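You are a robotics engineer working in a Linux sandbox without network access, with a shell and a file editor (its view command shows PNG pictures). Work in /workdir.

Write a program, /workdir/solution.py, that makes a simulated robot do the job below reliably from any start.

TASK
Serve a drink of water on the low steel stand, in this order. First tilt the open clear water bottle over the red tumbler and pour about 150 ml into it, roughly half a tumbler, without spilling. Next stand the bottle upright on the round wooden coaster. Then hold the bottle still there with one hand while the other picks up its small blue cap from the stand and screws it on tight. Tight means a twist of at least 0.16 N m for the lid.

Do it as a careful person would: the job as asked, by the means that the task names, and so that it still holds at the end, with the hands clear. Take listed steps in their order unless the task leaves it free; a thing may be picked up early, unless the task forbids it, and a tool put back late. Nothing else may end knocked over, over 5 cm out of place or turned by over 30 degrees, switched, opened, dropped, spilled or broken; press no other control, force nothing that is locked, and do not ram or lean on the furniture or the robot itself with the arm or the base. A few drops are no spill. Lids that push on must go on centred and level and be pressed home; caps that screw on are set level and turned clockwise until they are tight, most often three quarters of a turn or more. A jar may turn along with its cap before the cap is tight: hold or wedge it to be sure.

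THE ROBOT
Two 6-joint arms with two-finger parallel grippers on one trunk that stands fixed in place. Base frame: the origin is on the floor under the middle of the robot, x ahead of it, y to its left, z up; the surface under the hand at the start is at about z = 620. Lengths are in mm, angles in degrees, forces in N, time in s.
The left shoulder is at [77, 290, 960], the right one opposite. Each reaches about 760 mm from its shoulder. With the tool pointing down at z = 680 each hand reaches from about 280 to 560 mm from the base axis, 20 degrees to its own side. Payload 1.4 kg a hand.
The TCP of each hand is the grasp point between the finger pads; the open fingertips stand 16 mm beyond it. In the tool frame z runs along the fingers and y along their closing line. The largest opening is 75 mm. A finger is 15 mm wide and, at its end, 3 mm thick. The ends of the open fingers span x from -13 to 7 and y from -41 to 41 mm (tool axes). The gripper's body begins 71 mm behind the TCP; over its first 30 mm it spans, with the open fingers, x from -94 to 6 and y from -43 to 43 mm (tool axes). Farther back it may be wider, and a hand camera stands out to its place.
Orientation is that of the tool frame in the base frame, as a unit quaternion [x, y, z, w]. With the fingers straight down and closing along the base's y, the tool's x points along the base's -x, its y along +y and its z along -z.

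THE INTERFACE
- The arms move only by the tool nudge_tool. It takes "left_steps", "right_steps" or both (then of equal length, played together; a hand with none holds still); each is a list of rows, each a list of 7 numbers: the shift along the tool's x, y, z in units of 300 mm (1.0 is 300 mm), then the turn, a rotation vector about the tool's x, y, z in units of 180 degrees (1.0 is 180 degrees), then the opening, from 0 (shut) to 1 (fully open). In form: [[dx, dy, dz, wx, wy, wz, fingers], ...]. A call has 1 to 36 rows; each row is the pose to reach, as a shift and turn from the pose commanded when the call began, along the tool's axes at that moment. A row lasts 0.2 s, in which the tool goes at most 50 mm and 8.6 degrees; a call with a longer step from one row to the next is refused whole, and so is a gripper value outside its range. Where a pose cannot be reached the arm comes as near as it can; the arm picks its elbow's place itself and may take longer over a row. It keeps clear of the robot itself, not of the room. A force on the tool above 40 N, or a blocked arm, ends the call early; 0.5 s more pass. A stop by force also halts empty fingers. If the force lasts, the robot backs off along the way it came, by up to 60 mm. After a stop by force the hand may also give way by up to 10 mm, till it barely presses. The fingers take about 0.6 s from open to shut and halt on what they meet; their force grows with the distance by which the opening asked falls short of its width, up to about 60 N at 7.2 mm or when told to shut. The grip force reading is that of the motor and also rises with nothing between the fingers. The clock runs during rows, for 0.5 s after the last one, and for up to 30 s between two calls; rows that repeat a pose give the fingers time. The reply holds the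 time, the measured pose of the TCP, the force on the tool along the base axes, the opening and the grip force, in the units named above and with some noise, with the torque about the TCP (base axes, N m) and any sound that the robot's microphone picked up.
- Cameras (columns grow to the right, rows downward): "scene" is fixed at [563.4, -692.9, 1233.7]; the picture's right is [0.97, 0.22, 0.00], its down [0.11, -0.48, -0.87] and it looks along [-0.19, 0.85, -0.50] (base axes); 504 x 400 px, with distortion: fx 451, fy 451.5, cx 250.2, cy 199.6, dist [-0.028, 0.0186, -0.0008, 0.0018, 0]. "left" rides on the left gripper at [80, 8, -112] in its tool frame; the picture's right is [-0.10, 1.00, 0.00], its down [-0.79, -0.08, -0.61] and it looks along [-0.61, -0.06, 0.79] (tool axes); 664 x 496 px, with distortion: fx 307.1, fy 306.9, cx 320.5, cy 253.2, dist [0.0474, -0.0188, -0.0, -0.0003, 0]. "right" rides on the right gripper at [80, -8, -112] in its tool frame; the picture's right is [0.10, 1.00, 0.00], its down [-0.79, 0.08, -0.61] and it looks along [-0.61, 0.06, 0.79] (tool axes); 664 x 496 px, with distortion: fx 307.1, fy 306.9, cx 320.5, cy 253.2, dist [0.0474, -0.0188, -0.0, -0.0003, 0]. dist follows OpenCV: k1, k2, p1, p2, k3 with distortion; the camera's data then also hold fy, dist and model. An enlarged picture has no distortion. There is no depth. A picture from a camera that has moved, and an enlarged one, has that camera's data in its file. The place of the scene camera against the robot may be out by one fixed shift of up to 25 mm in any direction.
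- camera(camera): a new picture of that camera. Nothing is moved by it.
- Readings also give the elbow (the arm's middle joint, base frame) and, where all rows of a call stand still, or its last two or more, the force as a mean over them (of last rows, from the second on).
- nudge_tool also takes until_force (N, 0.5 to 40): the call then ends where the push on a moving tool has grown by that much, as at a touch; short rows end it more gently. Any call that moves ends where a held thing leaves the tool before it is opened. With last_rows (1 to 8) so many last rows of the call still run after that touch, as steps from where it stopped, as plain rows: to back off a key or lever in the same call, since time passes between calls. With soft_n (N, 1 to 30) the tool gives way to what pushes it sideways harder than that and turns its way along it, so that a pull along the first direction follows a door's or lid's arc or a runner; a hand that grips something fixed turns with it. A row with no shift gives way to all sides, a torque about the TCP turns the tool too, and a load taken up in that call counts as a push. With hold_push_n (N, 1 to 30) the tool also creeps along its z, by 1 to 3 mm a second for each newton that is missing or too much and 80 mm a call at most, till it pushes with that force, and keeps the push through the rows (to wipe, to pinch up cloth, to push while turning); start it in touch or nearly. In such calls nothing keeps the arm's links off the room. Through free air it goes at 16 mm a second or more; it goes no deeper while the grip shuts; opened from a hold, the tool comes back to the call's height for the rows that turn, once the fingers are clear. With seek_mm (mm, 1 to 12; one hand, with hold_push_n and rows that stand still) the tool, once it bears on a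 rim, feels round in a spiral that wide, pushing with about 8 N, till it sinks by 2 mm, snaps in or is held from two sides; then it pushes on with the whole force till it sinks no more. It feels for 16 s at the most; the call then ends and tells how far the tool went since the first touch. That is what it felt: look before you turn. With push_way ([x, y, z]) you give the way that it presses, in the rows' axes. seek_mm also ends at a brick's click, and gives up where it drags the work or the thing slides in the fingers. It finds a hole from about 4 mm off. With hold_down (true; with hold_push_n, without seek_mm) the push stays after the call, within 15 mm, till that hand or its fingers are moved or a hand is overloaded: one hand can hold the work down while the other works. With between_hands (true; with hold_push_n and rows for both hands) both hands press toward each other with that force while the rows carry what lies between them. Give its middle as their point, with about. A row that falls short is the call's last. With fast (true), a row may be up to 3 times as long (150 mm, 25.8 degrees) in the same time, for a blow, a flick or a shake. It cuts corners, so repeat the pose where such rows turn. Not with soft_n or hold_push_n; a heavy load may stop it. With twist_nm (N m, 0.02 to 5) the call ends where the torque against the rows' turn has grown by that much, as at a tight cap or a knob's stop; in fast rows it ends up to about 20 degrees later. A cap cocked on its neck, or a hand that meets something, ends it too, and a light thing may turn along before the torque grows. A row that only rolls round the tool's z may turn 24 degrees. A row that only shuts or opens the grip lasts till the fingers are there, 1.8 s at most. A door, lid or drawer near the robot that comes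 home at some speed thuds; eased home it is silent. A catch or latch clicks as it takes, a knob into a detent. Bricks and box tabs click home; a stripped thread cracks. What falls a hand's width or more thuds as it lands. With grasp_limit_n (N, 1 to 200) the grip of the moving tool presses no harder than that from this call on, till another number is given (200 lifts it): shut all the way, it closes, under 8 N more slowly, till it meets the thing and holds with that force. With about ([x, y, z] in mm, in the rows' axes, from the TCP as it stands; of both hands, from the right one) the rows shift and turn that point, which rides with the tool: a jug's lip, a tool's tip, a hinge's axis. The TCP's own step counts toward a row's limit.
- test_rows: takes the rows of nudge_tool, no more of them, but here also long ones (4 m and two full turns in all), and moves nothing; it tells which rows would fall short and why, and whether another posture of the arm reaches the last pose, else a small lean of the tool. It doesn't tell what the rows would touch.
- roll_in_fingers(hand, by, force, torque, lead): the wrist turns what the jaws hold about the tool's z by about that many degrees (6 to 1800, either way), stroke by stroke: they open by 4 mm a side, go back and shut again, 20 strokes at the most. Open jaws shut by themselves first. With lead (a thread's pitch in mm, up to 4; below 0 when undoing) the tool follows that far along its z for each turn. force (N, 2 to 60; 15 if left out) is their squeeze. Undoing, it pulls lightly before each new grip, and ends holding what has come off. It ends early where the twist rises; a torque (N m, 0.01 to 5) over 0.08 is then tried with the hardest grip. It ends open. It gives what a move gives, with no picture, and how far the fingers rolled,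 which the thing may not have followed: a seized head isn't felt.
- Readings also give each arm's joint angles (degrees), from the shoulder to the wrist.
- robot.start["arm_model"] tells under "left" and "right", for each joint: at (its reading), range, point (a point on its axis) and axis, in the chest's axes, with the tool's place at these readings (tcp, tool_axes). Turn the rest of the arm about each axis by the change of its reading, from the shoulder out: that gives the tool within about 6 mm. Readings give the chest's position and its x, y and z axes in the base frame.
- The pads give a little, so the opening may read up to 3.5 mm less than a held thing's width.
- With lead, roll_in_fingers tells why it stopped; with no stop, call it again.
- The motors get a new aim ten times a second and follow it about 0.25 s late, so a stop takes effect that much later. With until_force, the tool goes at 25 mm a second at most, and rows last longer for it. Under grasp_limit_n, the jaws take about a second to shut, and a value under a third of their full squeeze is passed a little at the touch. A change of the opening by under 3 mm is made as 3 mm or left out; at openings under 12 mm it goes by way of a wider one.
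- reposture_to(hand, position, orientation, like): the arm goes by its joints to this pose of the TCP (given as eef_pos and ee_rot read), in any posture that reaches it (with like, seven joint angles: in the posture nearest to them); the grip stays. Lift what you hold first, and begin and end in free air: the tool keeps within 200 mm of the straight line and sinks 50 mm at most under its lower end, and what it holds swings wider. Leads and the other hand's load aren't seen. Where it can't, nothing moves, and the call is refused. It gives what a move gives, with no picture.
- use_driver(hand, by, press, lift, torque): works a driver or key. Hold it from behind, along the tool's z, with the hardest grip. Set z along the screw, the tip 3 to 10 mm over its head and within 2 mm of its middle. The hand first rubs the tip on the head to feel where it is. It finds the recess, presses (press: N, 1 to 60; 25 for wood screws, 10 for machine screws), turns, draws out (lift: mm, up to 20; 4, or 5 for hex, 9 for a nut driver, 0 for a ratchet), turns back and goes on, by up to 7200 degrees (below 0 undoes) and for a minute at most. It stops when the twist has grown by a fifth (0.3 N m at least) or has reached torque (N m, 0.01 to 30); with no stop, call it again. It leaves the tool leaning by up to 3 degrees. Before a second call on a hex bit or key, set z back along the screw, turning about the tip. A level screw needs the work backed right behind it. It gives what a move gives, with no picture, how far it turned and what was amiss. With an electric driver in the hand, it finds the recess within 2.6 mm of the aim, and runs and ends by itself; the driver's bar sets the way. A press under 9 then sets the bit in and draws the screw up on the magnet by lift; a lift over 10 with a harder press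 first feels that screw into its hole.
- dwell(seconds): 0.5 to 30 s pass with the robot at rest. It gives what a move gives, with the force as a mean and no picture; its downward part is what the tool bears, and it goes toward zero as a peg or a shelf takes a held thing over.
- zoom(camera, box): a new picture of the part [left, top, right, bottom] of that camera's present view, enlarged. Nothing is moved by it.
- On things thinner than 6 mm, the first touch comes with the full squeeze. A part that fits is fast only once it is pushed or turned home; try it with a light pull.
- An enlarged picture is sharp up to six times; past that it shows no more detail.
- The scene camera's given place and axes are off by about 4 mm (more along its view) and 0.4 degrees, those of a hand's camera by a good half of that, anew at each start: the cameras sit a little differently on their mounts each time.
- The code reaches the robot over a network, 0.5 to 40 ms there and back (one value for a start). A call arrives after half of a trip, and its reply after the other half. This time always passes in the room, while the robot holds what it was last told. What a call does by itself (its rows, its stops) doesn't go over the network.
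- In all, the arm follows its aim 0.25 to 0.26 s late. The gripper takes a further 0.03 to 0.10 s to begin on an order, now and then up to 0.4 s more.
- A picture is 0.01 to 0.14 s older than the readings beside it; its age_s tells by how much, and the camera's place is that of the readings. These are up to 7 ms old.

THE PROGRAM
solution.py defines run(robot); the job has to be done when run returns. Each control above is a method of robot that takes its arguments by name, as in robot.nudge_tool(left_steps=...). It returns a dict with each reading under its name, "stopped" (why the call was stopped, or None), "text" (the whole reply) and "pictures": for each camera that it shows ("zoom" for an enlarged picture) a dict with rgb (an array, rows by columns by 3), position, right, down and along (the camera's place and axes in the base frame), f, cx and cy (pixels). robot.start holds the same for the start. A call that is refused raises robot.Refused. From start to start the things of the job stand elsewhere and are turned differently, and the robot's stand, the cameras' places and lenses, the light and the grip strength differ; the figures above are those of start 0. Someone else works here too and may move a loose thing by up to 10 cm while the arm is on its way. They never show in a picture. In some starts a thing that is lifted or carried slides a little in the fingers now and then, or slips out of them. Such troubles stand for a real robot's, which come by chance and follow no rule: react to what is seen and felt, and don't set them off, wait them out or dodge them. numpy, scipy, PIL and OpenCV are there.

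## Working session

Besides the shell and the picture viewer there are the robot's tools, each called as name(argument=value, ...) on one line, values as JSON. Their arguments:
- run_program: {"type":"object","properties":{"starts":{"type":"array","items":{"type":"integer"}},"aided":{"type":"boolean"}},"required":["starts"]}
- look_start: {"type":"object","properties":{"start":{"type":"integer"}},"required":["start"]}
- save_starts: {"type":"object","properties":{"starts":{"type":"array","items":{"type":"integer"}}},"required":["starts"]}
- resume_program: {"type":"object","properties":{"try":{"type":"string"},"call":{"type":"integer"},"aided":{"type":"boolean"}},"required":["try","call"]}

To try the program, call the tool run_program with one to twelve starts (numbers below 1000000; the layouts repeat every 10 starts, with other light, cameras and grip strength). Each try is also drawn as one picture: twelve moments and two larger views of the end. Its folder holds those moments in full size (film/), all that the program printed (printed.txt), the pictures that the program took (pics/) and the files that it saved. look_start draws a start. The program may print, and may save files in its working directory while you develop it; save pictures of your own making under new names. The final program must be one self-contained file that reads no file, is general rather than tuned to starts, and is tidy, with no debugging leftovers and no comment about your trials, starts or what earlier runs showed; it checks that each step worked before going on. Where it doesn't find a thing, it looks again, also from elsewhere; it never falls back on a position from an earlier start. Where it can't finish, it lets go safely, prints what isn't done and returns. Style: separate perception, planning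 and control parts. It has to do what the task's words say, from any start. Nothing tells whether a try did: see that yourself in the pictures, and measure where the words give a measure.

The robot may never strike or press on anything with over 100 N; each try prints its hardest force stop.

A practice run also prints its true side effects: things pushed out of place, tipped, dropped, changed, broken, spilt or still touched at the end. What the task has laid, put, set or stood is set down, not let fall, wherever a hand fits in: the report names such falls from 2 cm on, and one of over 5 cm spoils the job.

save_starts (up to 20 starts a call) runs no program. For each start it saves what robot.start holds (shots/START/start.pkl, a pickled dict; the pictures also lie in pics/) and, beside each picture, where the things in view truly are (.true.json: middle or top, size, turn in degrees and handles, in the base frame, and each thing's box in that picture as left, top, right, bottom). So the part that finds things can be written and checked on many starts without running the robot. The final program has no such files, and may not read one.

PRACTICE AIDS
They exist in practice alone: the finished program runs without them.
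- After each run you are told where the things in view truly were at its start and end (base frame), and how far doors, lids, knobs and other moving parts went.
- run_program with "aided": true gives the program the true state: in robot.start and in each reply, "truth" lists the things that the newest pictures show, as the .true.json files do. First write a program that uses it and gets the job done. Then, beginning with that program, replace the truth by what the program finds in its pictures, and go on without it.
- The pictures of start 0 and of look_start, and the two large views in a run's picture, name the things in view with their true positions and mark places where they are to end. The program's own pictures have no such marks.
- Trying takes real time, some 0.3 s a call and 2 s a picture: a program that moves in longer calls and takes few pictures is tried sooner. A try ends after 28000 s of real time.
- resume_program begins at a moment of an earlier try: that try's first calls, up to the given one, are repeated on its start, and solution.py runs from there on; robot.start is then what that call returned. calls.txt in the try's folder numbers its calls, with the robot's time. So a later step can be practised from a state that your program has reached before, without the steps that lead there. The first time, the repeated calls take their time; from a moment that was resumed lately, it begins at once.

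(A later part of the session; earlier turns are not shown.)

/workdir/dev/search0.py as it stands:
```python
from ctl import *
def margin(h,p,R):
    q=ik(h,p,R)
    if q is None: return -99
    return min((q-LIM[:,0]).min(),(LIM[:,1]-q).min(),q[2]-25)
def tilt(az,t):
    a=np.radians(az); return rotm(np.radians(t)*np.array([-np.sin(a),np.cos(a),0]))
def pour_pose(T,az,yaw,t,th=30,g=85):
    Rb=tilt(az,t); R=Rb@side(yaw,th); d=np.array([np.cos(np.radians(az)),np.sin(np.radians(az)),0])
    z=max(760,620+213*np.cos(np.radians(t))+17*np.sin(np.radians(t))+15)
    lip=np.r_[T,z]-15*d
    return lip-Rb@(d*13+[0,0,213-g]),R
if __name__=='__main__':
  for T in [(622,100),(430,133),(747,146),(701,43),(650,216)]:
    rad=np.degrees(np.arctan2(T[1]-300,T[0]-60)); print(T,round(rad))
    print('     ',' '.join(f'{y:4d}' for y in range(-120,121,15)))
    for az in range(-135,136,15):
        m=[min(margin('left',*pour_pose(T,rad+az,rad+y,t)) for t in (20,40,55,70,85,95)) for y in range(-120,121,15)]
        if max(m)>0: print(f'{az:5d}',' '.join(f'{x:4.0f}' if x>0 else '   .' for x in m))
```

View /tmp/m.png

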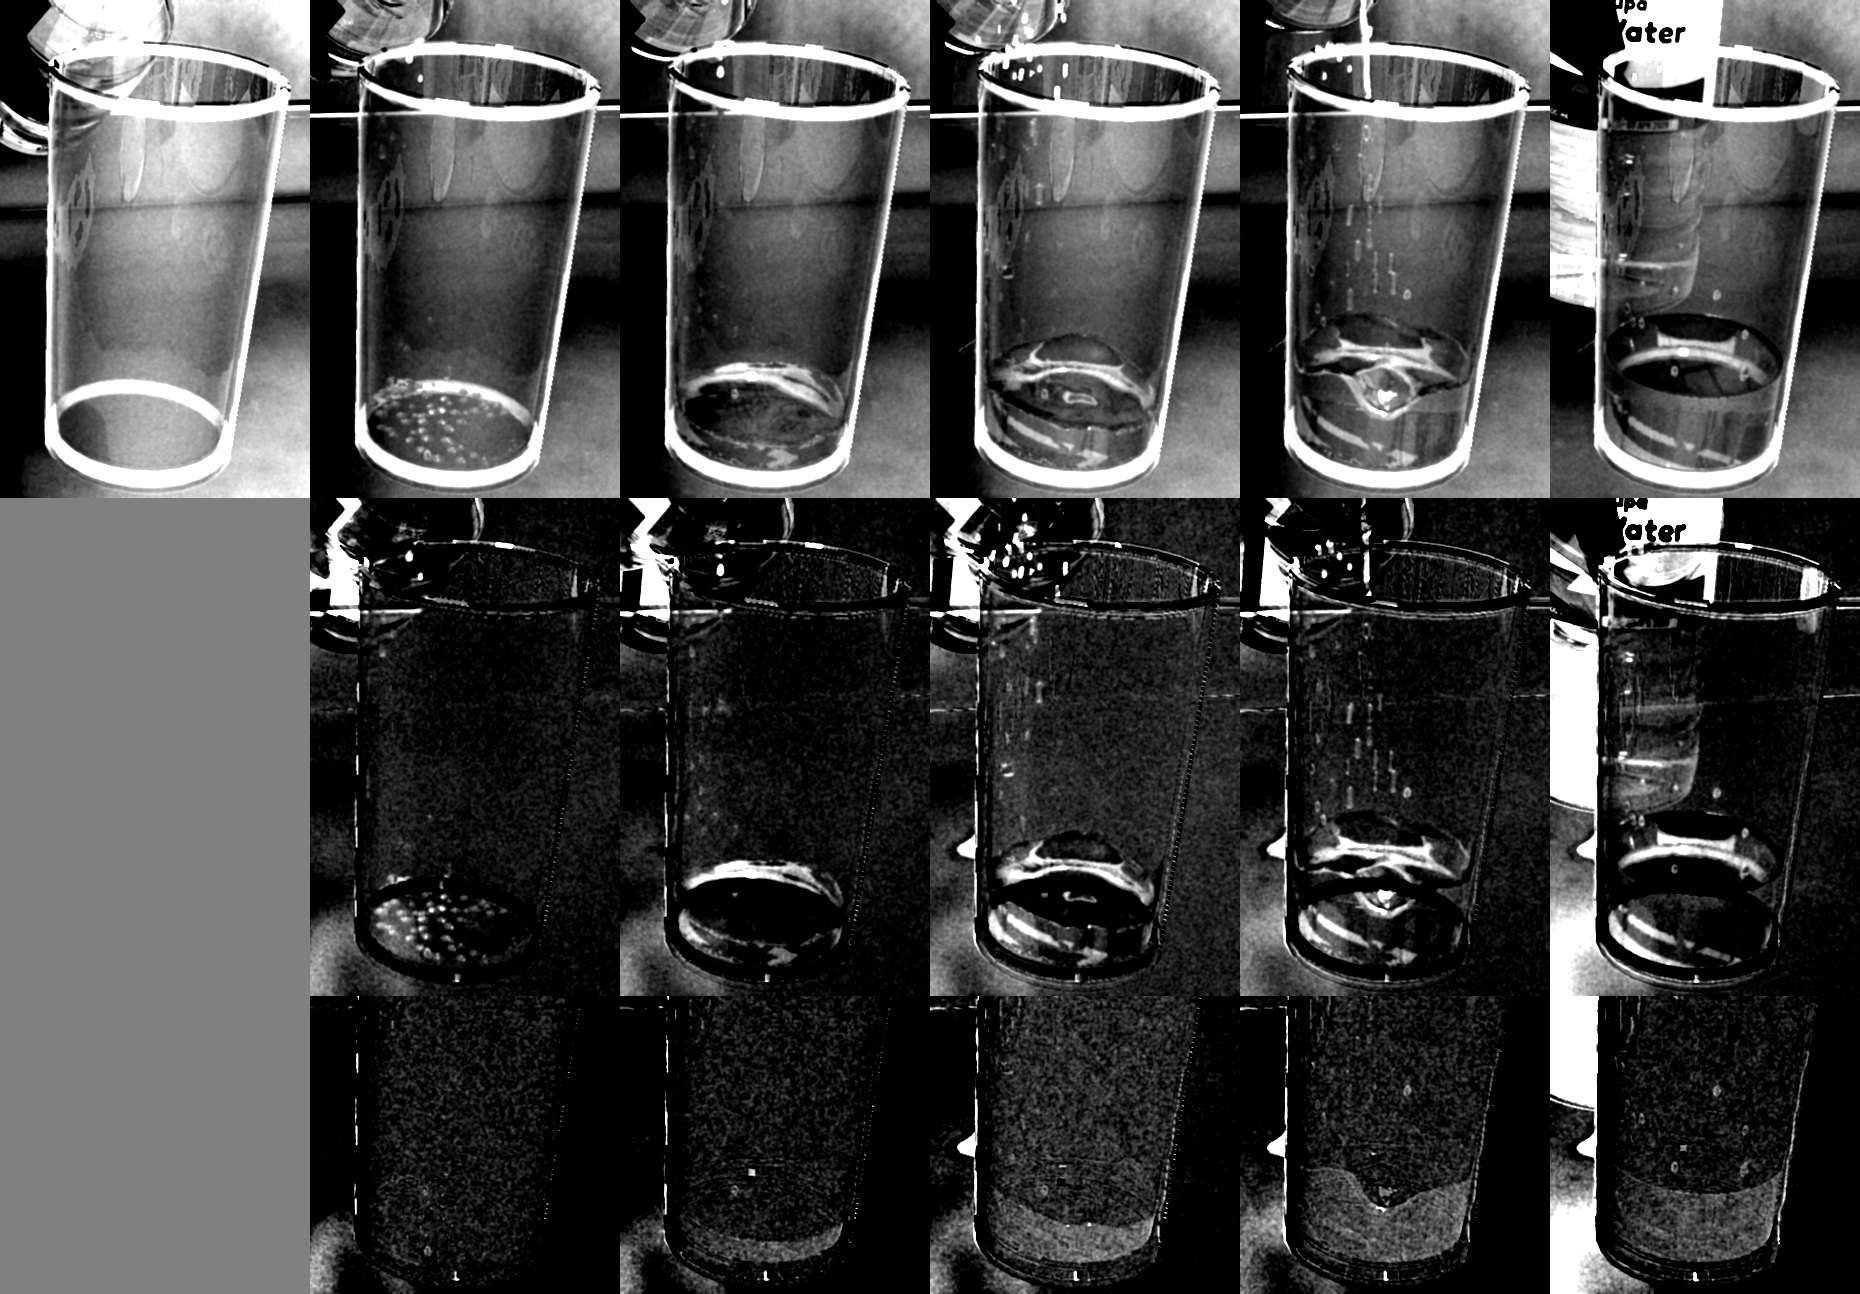

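```bash
cd /workdir; ls; ls dev runs; wc -l dev/*.py; cat dev/ak.py dev/kin.py dev/ctl.py
```

```text
dev
pics
runs
shots
solution.py
start0
dev:
__pycache__
ak.py
cal1.py
cal2.pkl
cal2.py
cal3.py
capx.py
chk.py
chk2.py
ctl.py
exp.py
kin.py
lib.py
mont.py
search0.py
sheet.py
state.pkl
state2.pkl
top.py
util.py
vis.py

runs:
002_start0
003_start0
004_start0
005_start0
006_start0
007_start0
008_start0
009_start1
009_start10
009_start2
009_start3
009_start5
009_start7
009_start8
009_start9
010_start10
011_start10
011_start3
012_start10
013_start10
014_start10
015_start10
016_start10
017_start10
018_start10
019_start10
020_start10
021_start10
022_start10
023_start10
024_start10
025_start10
026_start10
027_start10
028_start10
   32 dev/ak.py
   13 dev/cal1.py
   19 dev/cal2.py
   35 dev/cal3.py
   39 dev/capx.py
   22 dev/chk.py
   12 dev/chk2.py
   85 dev/ctl.py
   39 dev/exp.py
   35 dev/kin.py
   54 dev/lib.py
   11 dev/mont.py
   19 dev/search0.py
    9 dev/sheet.py
   24 dev/top.py
    6 dev/util.py
  140 dev/vis.py
  594 total
import numpy as np
from scipy.spatial.transform import Rotation as Rot
LIM=np.array([[-148,173],[-88,118],[2,175],[-88,88],[2,178],[-118,118]],float)
UP,FA,FB,L4,TX,TZ,R2=264.,245.,60.,74.,44.,166.3,20.
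FORE=np.hypot(FA,FB); FANG=np.arctan2(FB,FA)
def rx(a): c,s=np.cos(a),np.sin(a); return np.array([[1,0,0],[0,c,-s],[0,s,c]])
def ry(a): c,s=np.cos(a),np.sin(a); return np.array([[c,0,s],[0,1,0],[-s,0,c]])
def rz(a): c,s=np.cos(a),np.sin(a); return np.array([[c,-s,0],[s,c,0],[0,0,1]])
def fk(h,q):
    s=1 if h=='left' else -1
    a=np.radians(q); B=rz(-s*a[0]); sh=np.array([60,300*s,960.])+B@[R2,0,0]
    el=sh+B@ry(a[1])@[0,0,UP]; p3=a[1]+a[2]-np.pi/2
    wr=el+B@ry(p3)@[FA,0,FB]; R4=B@ry(p3+a[3]); W=wr+R4@[L4,0,0]
    R=R4@rz(s*(a[4]-np.pi/2))@rx(-s*a[5])@ry(np.pi/2)
    return W+R@[TX,0,TZ],R
def ik(h,p,R):
    s=1 if h=='left' else -1
    W=p-R@[TX,0,TZ]; d=W-[60,300*s,960.]; az=np.arctan2(d[1],d[0]); M=rz(-az)@R@ry(-np.pi/2)
    yaw=np.arcsin(np.clip(M[1,0],-1,1)); pit=np.arctan2(-M[2,0],M[0,0]); roll=np.arctan2(-M[1,2],M[1,1])
    r=np.hypot(d[0],d[1])-R2-L4*np.cos(pit); z=d[2]+L4*np.sin(pit); D=np.hypot(r,z)
    c=(UP**2+D*D-FORE**2)/(2*UP*D)
    if abs(c)>1: return None
    q2=np.pi/2-np.arctan2(z,r)-np.arccos(c)
    p3=FANG-np.arctan2(z-UP*np.cos(q2),r-UP*np.sin(q2))
    return np.degrees([-s*az,q2,p3-q2+np.pi/2,pit-p3,s*yaw+np.pi/2,-s*roll])
if __name__=='__main__':
    from kin import load
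    A=load(3); rng=np.random.default_rng(0); np.set_printoptions(precision=2,suppress=True)
    for h in A:
        for _ in range(4):
            q=rng.uniform([-40,0,40,-80,20,-100],[60,70,150,80,160,100]); p,R=A[h].fk(q); p2,R2_=fk(h,q)
            print(p-p2,np.degrees(Rot.from_matrix(R@R2_.T).as_rotvec()),ik(h,p2,R2_)-q)
import numpy as np, pickle
from scipy.spatial.transform import Rotation as Rot
J=[0,1,3,4,5,6]
class Arm:
    def __init__(s,m,chest=(0,0,960)):
        s.at=np.array(m['at'])[J]; s.ax=np.array(m['axis'])[J]; s.ax/=np.linalg.norm(s.ax,axis=1)[:,None]
        s.pt=np.array(m['point'])[J]+chest; s.rng=np.array(m['range'])[J]
        s.tcp=np.array(m['tcp'])+chest; s.R0=Rot.from_matrix(np.array(m['tool_axes']).T).as_matrix()
    def fk(s,q,full=False):
        R=np.eye(3); t=np.zeros(3); P=[];A=[]
        for i in range(6):
            P.append(R@s.pt[i]+t); A.append(R@s.ax[i])
            Ri=Rot.from_rotvec(s.ax[i]*np.radians(q[i]-s.at[i])).as_matrix()
            t=R@(s.pt[i]-Ri@s.pt[i])+t; R=R@Ri
        p=R@s.tcp+t; Rt=R@s.R0
        return (p,Rt,np.array(P),np.array(A)) if full else (p,Rt)
    def ik(s,p,R,q0,it=60,margin=0):
        q=np.array(q0,float)
        for _ in range(it):
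            pc,Rc,P,A=s.fk(q,True)
            e=np.r_[p-pc,200*Rot.from_matrix(R@Rc.T).as_rotvec()]
            if np.linalg.norm(e)<0.05: break
            Jm=np.vstack([np.cross(A,pc-P).T,200*A.T])
            dq=np.degrees(np.linalg.solve(Jm.T@Jm+25*np.eye(6),Jm.T@e))
            dq*=min(1,20/np.abs(dq).max())
            q=np.clip(q+dq,s.rng[:,0]+margin,s.rng[:,1]-margin)
        return q,np.linalg.norm(e)
def load(s=0):
    d=pickle.load(open(f'/workdir/shots/{s}/start.pkl','rb'))
    return {h:Arm(d['arm_model'][h]) for h in ('left','right')}
def side(yaw,pitch,roll=0):
    y,p=np.radians([yaw,pitch])
    z=np.array([np.cos(y)*np.cos(p),np.sin(y)*np.cos(p),-np.sin(p)])
    yy=np.array([-np.sin(y),np.cos(y),0]); x=np.cross(yy,z)
    return np.c_[x,yy,z]@Rot.from_euler('z',roll,degrees=True).as_matrix()
import numpy as np
from scipy.spatial.transform import Rotation as Rot
from ak import *
from kin import side
np.set_printoptions(precision=1,suppress=True,linewidth=200)
KP=np.array([80,80,80,10,10,10.])
def band(q):
    a=np.radians(q); p3=a[1]+a[2]-np.pi/2; el=UP*np.sin(a[1]); wr=el+FA*np.cos(p3)+FB*np.sin(p3)+L4*np.cos(p3+a[3])
    return np.array([.2,np.clip(.13+.001*(el+wr),.2,.75),.28,.2,.2,.2])
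def rotvec(R): return Rot.from_matrix(R).as_rotvec()
def rotm(v): return Rot.from_rotvec(v).as_matrix()
def jac(h,q):
    p,R=fk(h,q); Jm=np.zeros((6,6))
    for i in range(6):
        d=np.zeros(6); d[i]=0.01; p2,R2=fk(h,q+d); Jm[:,i]=np.r_[p2-p,np.degrees(rotvec(R2@R.T))]/0.01
    return Jm
class Hand:
    def __init__(s,bot,h):
        s.b=bot; s.h=h; s.read(); s.cmd=s.q.copy(); s.bias=np.zeros(6); s.grip=1.0; s.load=0; s.com=np.zeros(3)
    def read(s):
        r=s.b.last; q=np.array(r[s.h+'_joint angles'])[[0,1,3,4,5,6]]; p=np.array(r[s.h+'_eef_pos'])
        Jp=jac(s.h,q)[:3]; s.q=q+Jp.T@np.linalg.solve(Jp@Jp.T+4*np.eye(3),p-fk(s.h,q)[0])
        s.p,s.R=fk(s.h,s.q); s.F=np.array(r.get(s.h+'_mean force',r[s.h+'_ft_force'])); s.T=np.array(r[s.h+'_torque']); s.w=r[s.h+'_grip_width']
    def send(s,cmds,**kw):
        p0,R0=fk(s.h,s.cmd); rows=[]
        for c in cmds:
            p,R=fk(s.h,c); rows.append([float(x) for x in (*(R0.T@(p-p0)/300),*(rotvec(R0.T@R)/np.pi),s.grip)])
        s.b.do('nudge_tool',**{s.h+'_steps':rows},**kw); s.cmd=np.array(cmds[-1])
        if s.b.last['stopped']: print('STOP',s.b.last['stopped']); s.cmd=s.q.copy()
    def sag(s,q):
        if not s.load: return np.zeros(6)
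        Jm=jac(s.h,q); R=fk(s.h,q)[1]; F=np.array([0,0,s.load])
        return np.degrees((np.degrees(Jm[:3].T@F)+Jm[3:].T@np.cross(R@s.com,F))*1e-3/KP)
    def follow(s,path,learn=True,**kw):
        """path: joint targets, one a row"""
        q0=s.q.copy(); Bd=band(s.q); lead=np.clip(s.cmd-s.q-s.bias-s.sag(s.q),-Bd,Bd); prev=s.q; cmds=[]
        for q in path:
            Bd=band(q); lead=np.clip(lead+4*(q-prev),-Bd,Bd); prev=q; cmds.append(q+s.bias+lead+s.sag(q))
        s.send(cmds,**kw)
        if learn and not s.b.last['stopped']:
            e=s.cmd-s.q-s.sag(s.q); moved=(np.abs(s.q-q0)>0.15)&(np.abs(lead)>0.99*Bd)
            s.bias=np.where(moved,s.bias+0.6*(e-lead-s.bias),np.clip(s.bias,e-Bd*1.1,e+Bd*1.1))
    def err(s,p,R): return s.p-p,np.degrees(rotvec(s.R@R.T))
    def line(s,p,R,step=25,turn=5,pivot=np.zeros(3),**kw):
        w=rotvec(R@s.R.T); a=s.p+s.R@pivot; b=p+R@pivot
        n=int(max(1,np.ceil(1.5*np.linalg.norm(p-s.p)/step-0.4),np.ceil(1.5*np.degrees(np.linalg.norm(w))/turn-0.4))); n=min(n,36)
        u=np.arange(1,n+1)/n; u=u*u*(3-2*u)
        s.follow([ik(s.h,a+(b-a)*k-rotm(w*k)@s.R@pivot,rotm(w*k)@s.R) for k in u],**kw)
    def go(s,p,R,tol=1.5,tries=4,tag='',**kw):
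        p=np.array(p,float); log=[]
        for i in range(tries):
            s.line(p,R,**kw); e,a=s.err(p,R); log.append(round(float(np.linalg.norm(e)),1))
            if np.linalg.norm(e)<tol and np.linalg.norm(a)<1: break
        print(tag,s.h,'errs',log,'bias',s.bias,'t',s.b.last['time_s'])
    def joint(s,p,R,step=30,**kw):
        p=np.array(p,float); q1=ik(s.h,p,R); q0=s.q; n=2
        assert q1 is not None and (q1>LIM[:,0]).all() and (q1<LIM[:,1]).all(),q1
        while True:
            u=np.arange(n+1)/n; u=u*u*(3-2*u); Q=[q0+(q1-q0)*k for k in u]; P=[fk(s.h,q) for q in Q]
            if all(np.linalg.norm(a[0]-b[0])<step and np.linalg.norm(rotvec(a[1]@b[1].T))<0.11 for a,b in zip(P,P[1:])): break
            n+=1
        for i in range(1,n+1,36): s.follow(Q[i:i+36])
        s.go(p,R,**kw)
    def fingers(s,g,n=4,**kw):
        s.grip=g; s.send([s.cmd]*n,**kw); print('fingers',s.h,s.w,s.b.last[s.h+'_gripper_force'],'F',s.F,s.T.tolist())
class Bot:
    def __init__(s,robot):
        s.r=robot; s.last=robot.start
        if 'left_eef_pos' not in s.last: s.last=robot.dwell(seconds=0.5)
        s.L=Hand(s,'left'); s.Rt=Hand(s,'right'); s.hand={'left':s.L,'right':s.Rt}
    def do(s,name,**kw):
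        s.last=getattr(s.r,name)(**kw); s.L.read(); s.Rt.read(); return s.last
    def truth(s,r=None): return {t['name']:t for t in (r or s.last).get('truth',[])}
    def show(s,r=None):
        for n,t in s.truth(r).items(): print('     ',n,{k:v for k,v in t.items() if k not in('name','size','box')})
    def zoom(s,c,P,half):
        if c=='scene':
            p=s.r.start['pictures']['scene'] if 'scene' in s.r.start.get('pictures',{}) else s.scene
            X=np.array([p['right'],p['down'],p['along']])@(np.array(P)-p['position']); f,cx,cy,W,H=p['f'],p['cx'],p['cy'],504,400
        else:
            h=s.hand[c]; t,Rc=CAM[c]; X=Rc@(h.R.T@(np.array(P)-h.p)-t); f,cx,cy,W,H=307,320.5,253,664,496
        u,v=cx+f*X[0]/X[2],cy+f*X[1]/X[2]; hv=f*half/X[2]; hu=hv*W/H
        return s.r.zoom(camera=c,box=[int(max(0,u-hu)),int(max(0,v-hv)),int(min(W,u+hu)),int(min(H,v+hv))])
CAM={'left':(np.array([80,8,-112.]),np.array([[-0.10,1,0],[-0.79,-0.08,-0.61],[-0.61,-0.06,0.79]])),
     'right':(np.array([80,-8,-112.]),np.array([[0.10,1,0],[-0.79,0.08,-0.61],[-0.61,0.06,0.79]]))}
```

```bash
cd /workdir; cat dev/vis.py dev/exp.py dev/capx.py
```

```text
import numpy as np, cv2
from scipy.spatial.transform import Rotation as Rot
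def rotvec(R): return Rot.from_matrix(R).as_rotvec()
def rotm(v): return cv2.Rodrigues(np.asarray(v,float))[0]
def unit(v): return v/np.linalg.norm(v,axis=-1,keepdims=True)
# (kind, colour, circles (radius,height), least step)
SHAPES={
 'coaster':[('hull','wood',[(47.6,0),(47.7,4.5)],0.06)],
 'cap':[('hull','blue',[(15.5,0),(15.25,11),(14.25,12.5)],0.08)],
 'tumbler':[('hull','red',[(27.8,-0.5),(35.4,114.5)],0.12)],
 'bottle':[('ring','blue',[(15.6,196.2),(15.7,200)],0.05),('below','blue',[(32.3,62.2)],0.05),('above','blue',[(32.2,111.1)],0.05)],
}
CHANNELS={'blue':(2,1),'red':(0,1),'wood':(1,2)}
class View:
    def __init__(s,pic):
        s.rgb=pic['rgb']; s.h,s.w=s.rgb.shape[:2]
        s.f=np.array([pic['f'],pic.get('fy',pic['f'])],float); s.c=np.array([pic['cx'],pic['cy']],float)-0.5
        s.dist=np.array(pic.get('dist',np.zeros(5)),float)
        s.axes=Rot.from_matrix([pic['right'],pic['down'],pic['along']]).as_matrix(); s.pos=np.array(pic['position'],float)
        s.img=cv2.GaussianBlur(s.rgb.astype(np.float32),(0,0),0.6); s.maps={}
    def colour(s,name):
        if name not in s.maps:
            a,b=(s.img[...,i] for i in CHANNELS[name]); s.maps[name]=(a-b)/(a+b+16)
        return s.maps[name]
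    def pixel(s,X):
        z=np.maximum(X[...,2],1); x,y=X[...,0]/z,X[...,1]/z; r2=np.minimum(x*x+y*y,3); k1,k2,p1,p2,k3=s.dist
        g=1+r2*(k1+r2*(k2+r2*k3))
        return np.stack([x*g+2*p1*x*y+p2*(r2+2*x*x),y*g+p1*(r2+2*y*y)+2*p2*x*y],-1)*s.f+s.c
    def sample(s,m,uv):
        sh=uv.shape[:-1]; uv=uv.reshape(-1,sh[-1],2).astype(np.float32)
        return cv2.remap(m,uv[...,0],uv[...,1],cv2.INTER_LINEAR,borderMode=cv2.BORDER_CONSTANT,borderValue=float('nan')).reshape(sh)
class Sight:
    """pictures from one camera pose; x = shift(3), turn(3) about pivot"""
    def __init__(s,views,pivot,x=None,sig=(5,5,5,.06,.06,.06)):
        s.views=views; s.pivot=np.array(pivot,float); s.x=np.zeros(6) if x is None else np.array(x,float); s.x0=s.x.copy(); s.sig=np.array(sig,float)
    def to_cam(s,v,P): return (((P-s.pivot-s.x[:3])@rotm(s.x[3:]))+s.pivot-v.pos)@v.axes.T
    def eye(s,v): return rotm(s.x[3:])@(v.pos-s.pivot)+s.pivot+s.x[:3]
    def project(s,v,P): return v.pixel(s.to_cam(v,P))
class Body:
    def __init__(s,name,foot,sig=(50,50,.2,.002,.002),R0=np.eye(3)):
        s.name=name; s.x=np.r_[foot,0,0].astype(float); s.x0=s.x.copy(); s.sig=np.array(sig,float); s.R0=R0
    @property
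    def R(s): return s.R0@rotm([*s.x[3:],0])
    def world(s,P): return P@s.R.T+s.x[:3]
    def local(s,P): return (P-s.x[:3])@s.R
def circle(r,z,a): return np.stack([r*np.cos(a),r*np.sin(a),z+0*a],-1)
def outline(sight,v,body,part,n=48):
    kind,_,rings,_=part; eye=body.local(sight.eye(v)); az=np.arctan2(eye[1],eye[0])
    pr=lambda P: sight.project(v,body.world(P))
    if kind in('above','below'):
        r,z=rings[0]; half=0.93*np.arccos(min(1,r/np.hypot(*eye[:2]))); a=az+np.linspace(-half,half,n//2)
        P=circle(r,z,a); uv=pr(P); t=unit(pr(circle(r,z,a+.01))-uv+1e-9); N=np.c_[t[:,1],-t[:,0]]
        out=pr(P+[0,0,1 if kind=='above' else -1])-uv
        return P,uv,N*np.sign((N*out).sum(1))[:,None]
    a=az+np.linspace(0,2*np.pi,72,endpoint=False); Q=np.vstack([circle(r,z,a) for r,z in rings]); uv=pr(Q)
    k=cv2.convexHull(uv.astype(np.float32),returnPoints=False)[:,0]; k=np.r_[k,k[0]]
    seg=np.diff(uv[k],axis=0); ln=np.linalg.norm(seg,axis=1)+1e-9; cum=np.r_[0,np.cumsum(ln)]
    at=(np.arange(n)+.5)/n*cum[-1]; i=np.searchsorted(cum,at)-1; w=((at-cum[i])/ln[i])[:,None]
    P=Q[k[i]]*(1-w)+Q[k[i+1]]*w; t=seg[i]/ln[i,None]; N=np.c_[t[:,1],-t[:,0]]; p=pr(P)
    N*=np.sign((N*(p-uv.mean(0))).sum(1))[:,None]
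    if kind=='ring':
        t=unit(eye[:2]); keep=(P[:,:2]@t>0)|(np.abs(P[:,:2]@[t[1],-t[0]])>13.5); return P[keep],p[keep],N[keep]
    return P,p,N
def edges(v,part,uv,N,reach):
    d=np.arange(-reach-2,reach+2.01,0.5); pts=uv[:,None]+d[None,:,None]*N[:,None]; T=np.c_[-N[:,1],N[:,0]][:,None]
    prof=sum(v.sample(v.colour(part[1]),pts+k*T) for k in(-1,0,1))/3
    g=np.nan_to_num(prof[:,:-6]-prof[:,6:]); fine=np.nan_to_num(prof[:,2:-4]-prof[:,4:-2]); dd=d[3:-3]
    i=np.argmax((fine*np.exp(-0.5*(dd/(1.2*reach))**2))[:,1:-1],1)+1; r=np.arange(len(uv))
    a,b,c=fine[r,i-1],fine[r,i],fine[r,i+1]; off=dd[i]+0.5*np.clip(0.5*(a-c)/np.minimum(a-2*b+c,-1e-6),-1,1)
    hit=uv+off[:,None]*N; outside=v.sample(v.img[...,1],(hit+2.5*N)[None])[0]
    ok=(np.maximum(g[r,i],2*b)>part[3])&(b>=a)&(b>=c)&(outside>0)
    return hit,ok
def solve(items,res,it=4):
    for _ in range(it):
        def f(): return res()
        r=f(); cols=[]
        for o in items:
            for i in range(len(o.x)):
                h=1e-3*min(o.sig[i],1); o.x[i]+=h; cols.append((f()-r)/h); o.x[i]-=h
        Jm=np.array(cols).T; w=1/(1+(r/1.0)**2)
        sig=np.concatenate([o.sig for o in items]); dx0=np.concatenate([o.x-o.x0 for o in items])
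        H=Jm.T@(Jm*w[:,None])*0.3+np.diag(1/sig**2); dx=-np.linalg.solve(H,Jm.T@(w*r)*0.3+dx0/sig**2); k=0
        for o in items: o.x+=dx[k:k+len(o.x)]; k+=len(o.x)
    return np.linalg.inv(H)
def gather(sights,bodies,reach):
    M=[]
    for s in sights:
        for v in s.views:
            for b in bodies:
                X=s.to_cam(v,b.x[:3]+b.R[:,2]*50)
                if X[2]<40: continue
                px=v.f[0]/X[2]
                for j,part in enumerate(SHAPES[b.name]):
                    P,uv,N=outline(s,v,b,part)
                    if not ((uv>0)&(uv<[v.w,v.h])).all(1).any(): continue
                    rr=max(1.5,reach*px); hit,ok=edges(v,part,uv,N,rr)
                    if ok.sum()>=5: M.append((s,v,b,j,P[ok],hit[ok],N[ok],max(0.5,0.25*rr)))
    return M
def residual(M): return np.concatenate([((s.project(v,b.world(P))-hit)*N).sum(1)/sg for s,v,b,j,P,hit,N,sg in M])
def fit(sights,bodies,reaches=(12,6,3,1.5),extra=[]):
    for reach in reaches:
        M=gather(sights,bodies,reach); C=solve(sights+bodies,lambda:residual(M))
    return M,C
def draw(s,v,bodies,M=(),scale=1):
    im=cv2.resize(v.rgb,None,fx=scale,fy=scale,interpolation=cv2.INTER_CUBIC).copy()
    for b in bodies:
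        for part in SHAPES[b.name]:
            for p in outline(s,v,b,part)[1]: cv2.circle(im,tuple(int(x) for x in np.clip((p+.5)*scale,-9999,9999)),1,(0,255,0),-1)
    for s2,v2,b,j,P,hit,N,sg in M:
        if v2 is v:
            for p in hit: im[min(int((p[1]+.5)*scale),im.shape[0]-1),min(int((p[0]+.5)*scale),im.shape[1]-1)]=(255,255,0)
    return im
MEMBER={'blue':(0.035,0.09),'red':(0.08,0.15),'wood':(0.06,0.08)}
def member(v,name):
    key='m'+name
    if key not in v.maps:
        m=v.colour(name)
        if name=='red': m=m-np.maximum(v.colour('wood'),0)
        m=m-np.median(m[::8,::8]).clip(-.08,.08)
        v.maps[key]=np.pad(np.clip((m-MEMBER[name][0])/MEMBER[name][1],0,1),200)
    return v.maps[key]
def response(s,v,body,part,win):
    P,uv,N=outline(s,v,body,part,32); px=v.f[0]/max(50,s.to_cam(v,body.world(P.mean(0)))[2])
    din=px*(0.15*part[2][0][0] if part[0]=='hull' else 1.2); dout=max(2,din)+(px*2.5 if part[0]!='hull' else 0)
    m=member(v,part[1]); out=np.zeros((2*win+1,2*win+1),np.float32)
    def patch(p):
        x,y=np.rint(p).astype(int)+200-win
        return m[y:y+2*win+1,x:x+2*win+1] if 0<=x<m.shape[1]-2*win-1 and 0<=y<m.shape[0]-2*win-1 else np.float32(0)
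    for p,n in zip(uv,N): out+=patch(p-din*n)*(1-patch(p+dout*n))
    return out/len(uv),P,uv,px
def match(s,v,body,win,slack=5):
    R=[response(s,v,body,part,win) for part in SHAPES[body.name]]
    k=int(np.ceil(slack*R[0][3])) if len(R)>1 else 0; K=np.ones((2*k+1,2*k+1),np.uint8)
    tot=sum(cv2.dilate(r[0],K)+0.1*r[0] for r in R)/len(R)/1.1
    y,x=np.unravel_index(np.argmax(tot),tot.shape); marks=[]
    for r,P,uv,px in R:
        y0,x0=max(0,y-k),max(0,x-k); sub=r[y0:y+k+1,x0:x+k+1]; dy,dx=np.unravel_index(np.argmax(sub),sub.shape)
        if sub.max()>0.2: marks.append((s,v,body,P[::4],uv[::4]+[x0+dx-win,y0+dy-win],1+3*px))
    return tot.max(),marks
def mark_res(marks): return np.concatenate([((s.project(v,b.world(P))-uv)/sg).ravel() for s,v,b,P,uv,sg in marks])
from ctl import *
from vis import *
from search0 import tilt
import pickle
NM={'water bottle':'bottle','tumbler':'tumbler','coaster':'coaster','lid':'cap'}
AIM={'bottle':[(85,45),(200,25)],'tumbler':[(57,70)],'coaster':[(2,55)],'cap':[(6,25)]}
class Exp(Bot):
    def __init__(s,robot):
        super().__init__(robot); s.pos={NM[n]:np.r_[t['centre'][:2],620.] for n,t in s.truth().items()}
        for H in s.hand.values(): H.te=np.zeros(3); H.Re=np.eye(3)
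    def true(s,H): return H.p+H.te,H.R@H.Re
    def want(s,H,p,R): return np.array(p)-H.te,R@H.Re.T
    def zoomon(s,H,S,P,half):
        v=S.views[0]; X=S.to_cam(v,P); u=v.pixel(X); hv=max(307*half/X[2],41.5); hu=hv*664/496
        if X[2]<30 or not(0<u[0]<664 and 0<u[1]<400) or hv>200: return None
        u=np.clip(u,[hu,hv],[664-hu,496-hv])
        S.views.append(View(s.r.zoom(camera=H.h,box=[int(u[0]-hu),int(u[1]-hv),int(u[0]+hu),int(u[1]+hv)])['pictures']['zoom'])); return S.views[-1]
    def look(s,H,names,zoom=(),free=()):
        r=s.r.camera(camera=H.h); v=View(r['pictures'][H.h])
        S=Sight([v],H.p,np.r_[H.te,rotvec(H.R@H.Re@H.R.T)],sig=(6,6,6,.04,.04,.04))
        B=[Body(n,s.pos[n],sig=(.5,.5,.1,.001,.001)) for n in names if n in s.pos]+list(free)
        for win in (45,20):
            ms=[match(S,v,b,win) for b in B]; marks=[m for sc,mm in ms if sc>0.25 for m in mm]
            solve([S]+B,lambda:mark_res(marks)/10); solve([S]+B,lambda:mark_res(marks))
        for b in B:
            if b.name in zoom:
                for z,half in AIM[b.name]: s.zoomon(H,S,b.world(np.array([0,0,z])),half)
        M,C=fit([S],B,(6,3,1.5)); H.te=S.x[:3].copy(); H.Re=H.R.T@rotm(S.x[3:])@H.R
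        print('look',H.h,np.array([m[0] for m in ms])*100,'te',H.te,'re',np.degrees(rotvec(H.Re)),'med %.2f'%np.median(abs(residual(M))))
        return S,B,M
    def held(s,H,name,foot,R0,sig=(3,3,15,.08,.08)):
        """pose in the tool frame"""
        v=View(s.r.camera(camera=H.h)['pictures'][H.h]); v.pos=H.R.T@(v.pos-H.p); v.axes=v.axes@H.R
        S=Sight([v],np.zeros(3),sig=[1e-3]*3+[1e-6]*3); b=Body(name,foot,sig,R0)
        sc,marks=match(S,v,b,70,slack=4); solve([b],lambda:mark_res(marks)/10); M,C=fit([S],[b],(6,3,1.5))
        g=b.local(np.zeros(3)); print('held',name,'%.2f'%sc,'tcp in thing',g,'lean',np.degrees(b.x[3:]),[len(m[4]) for m in M],'med %.2f'%np.median(abs(residual(M))))
        return b
    def bt(s,n='water bottle'):
        t=s.truth().get(n); return {k:v for k,v in t.items() if k not in('name','size')} if t else None
from exp import *
SHAPES['neck']=[SHAPES['bottle'][0]]
class CapX(Exp):
    def restore(b):
        for h,d in pickle.load(open('/workdir/dev/state.pkl','rb')).items(): b.hand[h].__dict__.update(d)
        b.Bp=np.r_[b.bt()['centre'][:2],624.5]
    def lid(b):
        t=b.bt('lid'); return t['centre'],t['yaw'],t['tilt'],t['foot_top_z']
    def rel(b):
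        Rt=b.Rt
        v=View(b.zoom('right',Rt.p+[0,0,-20],42)['pictures']['zoom'])
        S=Sight([v],Rt.p,np.r_[Rt.te,rotvec(Rt.R@Rt.Re@Rt.R.T)],sig=[1e-3]*3+[1e-6]*3); p,R=b.true(Rt)
        cap=Body('cap',p+R[:,2]*5-[0,0,12],sig=(5,5,5,.05,.05)); nk=Body('neck',b.Bp,sig=(8,8,8,.01,.01))
        for o in (cap,nk):
            sc,marks=match(S,v,o,90); solve([o],lambda:mark_res(marks)/10); M,C=fit([S],[o],(3,1.5,.7))
        top=nk.world(np.array([0,0,213.])); print('  rel',np.degrees(cap.x[3:]),'d',cap.x[:3]-top,b.lid(),b.bt()['centre'],b.bt()['yaw'])
        cv2.imwrite(f'rel{int(b.last["time_s"]):03d}.png',draw(S,v,[cap,nk])[::-1,::-1,::-1])
        return cap.x[:3]-top,Rt.R.T@(cap.x[:3]-Rt.te-Rt.p)
SHAPES['cap']=[('hull','blue',[(15.75,0.3),(15.5,11.2),(14.5,12.8)],0.08)]
SHAPES['neck']=[('ring','blue',[(15.2,196.2),(15.3,199.9)],0.05)]
def seat(b):
    L,Rt=b.L,b.Rt
    R=Rt.R.copy(); F=side(50,0); f,s=F[:,2],F[:,1]; up=np.array([0,0,1.])
    p0,R1=L.p.copy(),L.R.copy(); L.com=np.zeros(3)
    for k in (-4,-8): L.load=k; L.line(p0,R1,learn=False)
    print(b.bt(),L.p-p0)
    d,piv=b.rel(); Rt.go(Rt.p-d+[0,0,8],R,tol=1)
    def pose(c,t):
        Rn=rotm(-s*np.radians(t))@R; return c-Rn@piv,Rn
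    def z(): return (Rt.p+Rt.R@piv-c0)[2]
    def path(P): Rt.follow([ik('right',*pose(c,t)) for c,t in P],learn=False)
    for _ in range(4):
        d,piv=b.rel(); c=c0=Rt.p-d+Rt.R@piv-[0,0,2.9]; Rt.com=piv; Rt.load=0; T=7
        Rt.go(*pose(c-f*3+up*5,T),pivot=piv,tries=2)
        Rt.line(*pose(c-f*3-up*2,T),pivot=piv,learn=False,step=3); Rt.load=-1.5
        n=np.arange(36); path([(c-up*2+f*np.interp(i,[0,16],[-3,5])+s*4*np.sin(i*np.pi/4)*min(1,(35-i)/12),T) for i in n])
        n=np.arange(24); path([(c-up*3+f*np.interp(i,[0,16,23],[5,5,2])+s*2*np.sin(i*np.pi/4)*min(1,(23-i)/8),np.interp(i,[0,14],[T,0])) for i in n]); print('  lev',z(),b.lid(),b.bt())
        if z()<-4: return R,piv
        Rt.load=0; c=Rt.p+Rt.R@piv; Rt.line(*pose(c+[0,0,10],0),pivot=piv,learn=False,step=5)
```

```bash
cd /workdir; cat solution.py; cat dev/search0.py; tail -30 runs/028_start10/printed.txt
```

```text
import sys; sys.path.insert(0,'/workdir/dev')
from exp import *
def run(robot):
    b=Exp(robot); L,Rt=b.L,b.Rt; B=b.pos['bottle']; U=b.pos['tumbler']; N=list(NM.values())
    yaw=np.degrees(np.arctan2(B[1]-300,B[0]-60))-45; th=18
    R=side(yaw,th); G=B+[0,0,105]-side(yaw,0)[:,2]*3
    L.joint(G-R[:,2]*75+[0,0,60],side(yaw,35),tries=1); b.look(L,N,N)
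    L.go(*b.want(L,G-R[:,2]*55,side(yaw,25))); b.look(L,N,['bottle'])
    L.go(*b.want(L,G-R[:,2]*25,R)); b.look(L,N)
    L.go(*b.want(L,G,R),tries=2)
    p,Rr=b.true(L); foot,R0=Rr.T@(B-p),Rr.T@side(yaw,90)@ry(np.pi)
    L.fingers(0,n=6,grasp_limit_n=60); hb=b.held(L,'bottle',foot,R0)
    p0,R1=L.p.copy(),L.R.copy(); L.com=hb.world(np.array([0,0,88.]))
    for k in (2.5,5):
        L.load=k; L.line(p0+[0,0,1],R1,learn=False)
    L.go(p0+[0,0,20],R1,step=8,tries=1); print(b.bt())
    L.go(p0+[0,0,60],R1,step=15,tries=1); print(b.bt()); hb=b.held(L,'bottle',foot,R0)
    rad=np.degrees(np.arctan2(U[1]-300,U[0]-60)); az=rad-70; spin=rad-25
    d=np.array([np.cos(np.radians(az)),np.sin(np.radians(az)),0])
    def pose(t,back=0):
        Rb=tilt(az,t); Rw=Rb@side(spin,90)@ry(np.pi)
        z=max(770,680+213*np.cos(np.radians(t))+19*np.sin(np.radians(t)))
        lip=np.r_[U[:2]-[back,0],z]-d*np.interp(t,[0,50,90],[80,0,0]); ft=lip-Rb@(d*12+[0,0,213])
        Rh=Rw@hb.R.T; return b.want(L,ft-Rh@hb.x[:3],Rh)
    L.go(*pose(0,90),step=20,tries=1); L.go(*pose(0),step=20,tries=1); print(b.bt())
    Rt.joint([500,60,800],side(15,42),tries=1); SR,_,_=b.look(Rt,['tumbler'],['tumbler'])
    for t in (15,30,40,50,56): L.go(*pose(t),step=15,tries=1)
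    def shot(t): b.zoomon(Rt,SR,U+[0,0,90],105); print(t,b.last['time_s'],b.bt())
    for t in (60,64,67,70,73,76,79,82):
        L.line(*pose(t),step=6,turn=.6); shot(t)
    for k in (1,1,2,2,3,4,6,8): b.do('dwell',seconds=k); shot(t)
    L.line(*pose(83),step=6,turn=.6); shot(83)
    for k in (2,3): b.do('dwell',seconds=k); shot(t)
    L.line(*pose(72),step=10,turn=4); shot(72)
    for k in (1,2,3,4): b.do('dwell',seconds=k); shot(t)
    for t in (60,45,30,15,0): L.line(*pose(t),step=15)
    shot(0); robot.camera(camera='left'); b.zoomon(Rt,SR,np.array(b.bt()['centre'])+[0,0,20],100)
from ctl import *
def margin(h,p,R):
    q=ik(h,p,R)
    if q is None: return -99
    return min((q-LIM[:,0]).min(),(LIM[:,1]-q).min(),q[2]-25)
def tilt(az,t):
    a=np.radians(az); return rotm(np.radians(t)*np.array([-np.sin(a),np.cos(a),0]))
def pour_pose(T,az,yaw,t,th=30,g=85):
    Rb=tilt(az,t); R=Rb@side(yaw,th); d=np.array([np.cos(np.radians(az)),np.sin(np.radians(az)),0])
    z=max(760,620+213*np.cos(np.radians(t))+17*np.sin(np.radians(t))+15)
    lip=np.r_[T,z]-15*d
    return lip-Rb@(d*13+[0,0,213-g]),R
if __name__=='__main__':
  for T in [(622,100),(430,133),(747,146),(701,43),(650,216)]:
    rad=np.degrees(np.arctan2(T[1]-300,T[0]-60)); print(T,round(rad))
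    print('     ',' '.join(f'{y:4d}' for y in range(-120,121,15)))
    for az in range(-135,136,15):
        m=[min(margin('left',*pour_pose(T,rad+az,rad+y,t)) for t in (20,40,55,70,85,95)) for y in range(-120,121,15)]
        if max(m)>0: print(f'{az:5d}',' '.join(f'{x:4.0f}' if x>0 else '   .' for x in m))
70 41.6 {'centre': [616.0, 196.0, 756.0], 'yaw': 4.0, 'tilt': 60, 'foot_top_z': [671.0, 841.0]}
73 44.2 {'centre': [616.0, 197.0, 756.0], 'yaw': 4.0, 'tilt': 61, 'foot_top_z': [672.0, 840.0]}
76 46.9 {'centre': [617.0, 186.0, 755.0], 'yaw': 4.0, 'tilt': 57, 'foot_top_z': [666.0, 844.0]}
79 49.9 {'centre': [622.0, 170.0, 758.0], 'yaw': 4.0, 'tilt': 52, 'foot_top_z': [662.0, 853.0]}
Traceback (most recent call last):
  File "solution.py", line 30, in run
    L.line(*pose(t),step=6,turn=.6); shot(t)
    ~~~~~~^^^^^^^^^^^^^^^^^^^^^^^^^
  File "/workdir/dev/ctl.py", line 48, in line
    s.follow([ik(s.h,a+(b-a)*k-rotm(w*k)@s.R@pivot,rotm(w*k)@s.R) for k in u],**kw)
    ~~~~~~~~^^^^^^^^^^^^^^^^^^^^^^^^^^^^^^^^^^^^^^^^^^^^^^^^^^^^^^^^^^^^^^^^^^^^^^^
  File "/workdir/dev/ctl.py", line 39, in follow
    s.send(cmds,**kw)
    ~~~~~~^^^^^^^^^^^
  File "/workdir/dev/ctl.py", line 28, in send
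    s.b.do('nudge_tool',**{s.h+'_steps':rows},**kw); s.cmd=np.array(cmds[-1])
    ~~~~~~^^^^^^^^^^^^^^^^^^^^^^^^^^^^^^^^^^^^^^^^^
  File "/workdir/dev/ctl.py", line 72, in do
    s.last=getattr(s.r,name)(**kw); s.L.read(); s.Rt.read(); return s.last
           ~~~~~~~~~~~~~~~~~^^^^^^
Refused: row 1 steps farther than a row can; nothing moved
```

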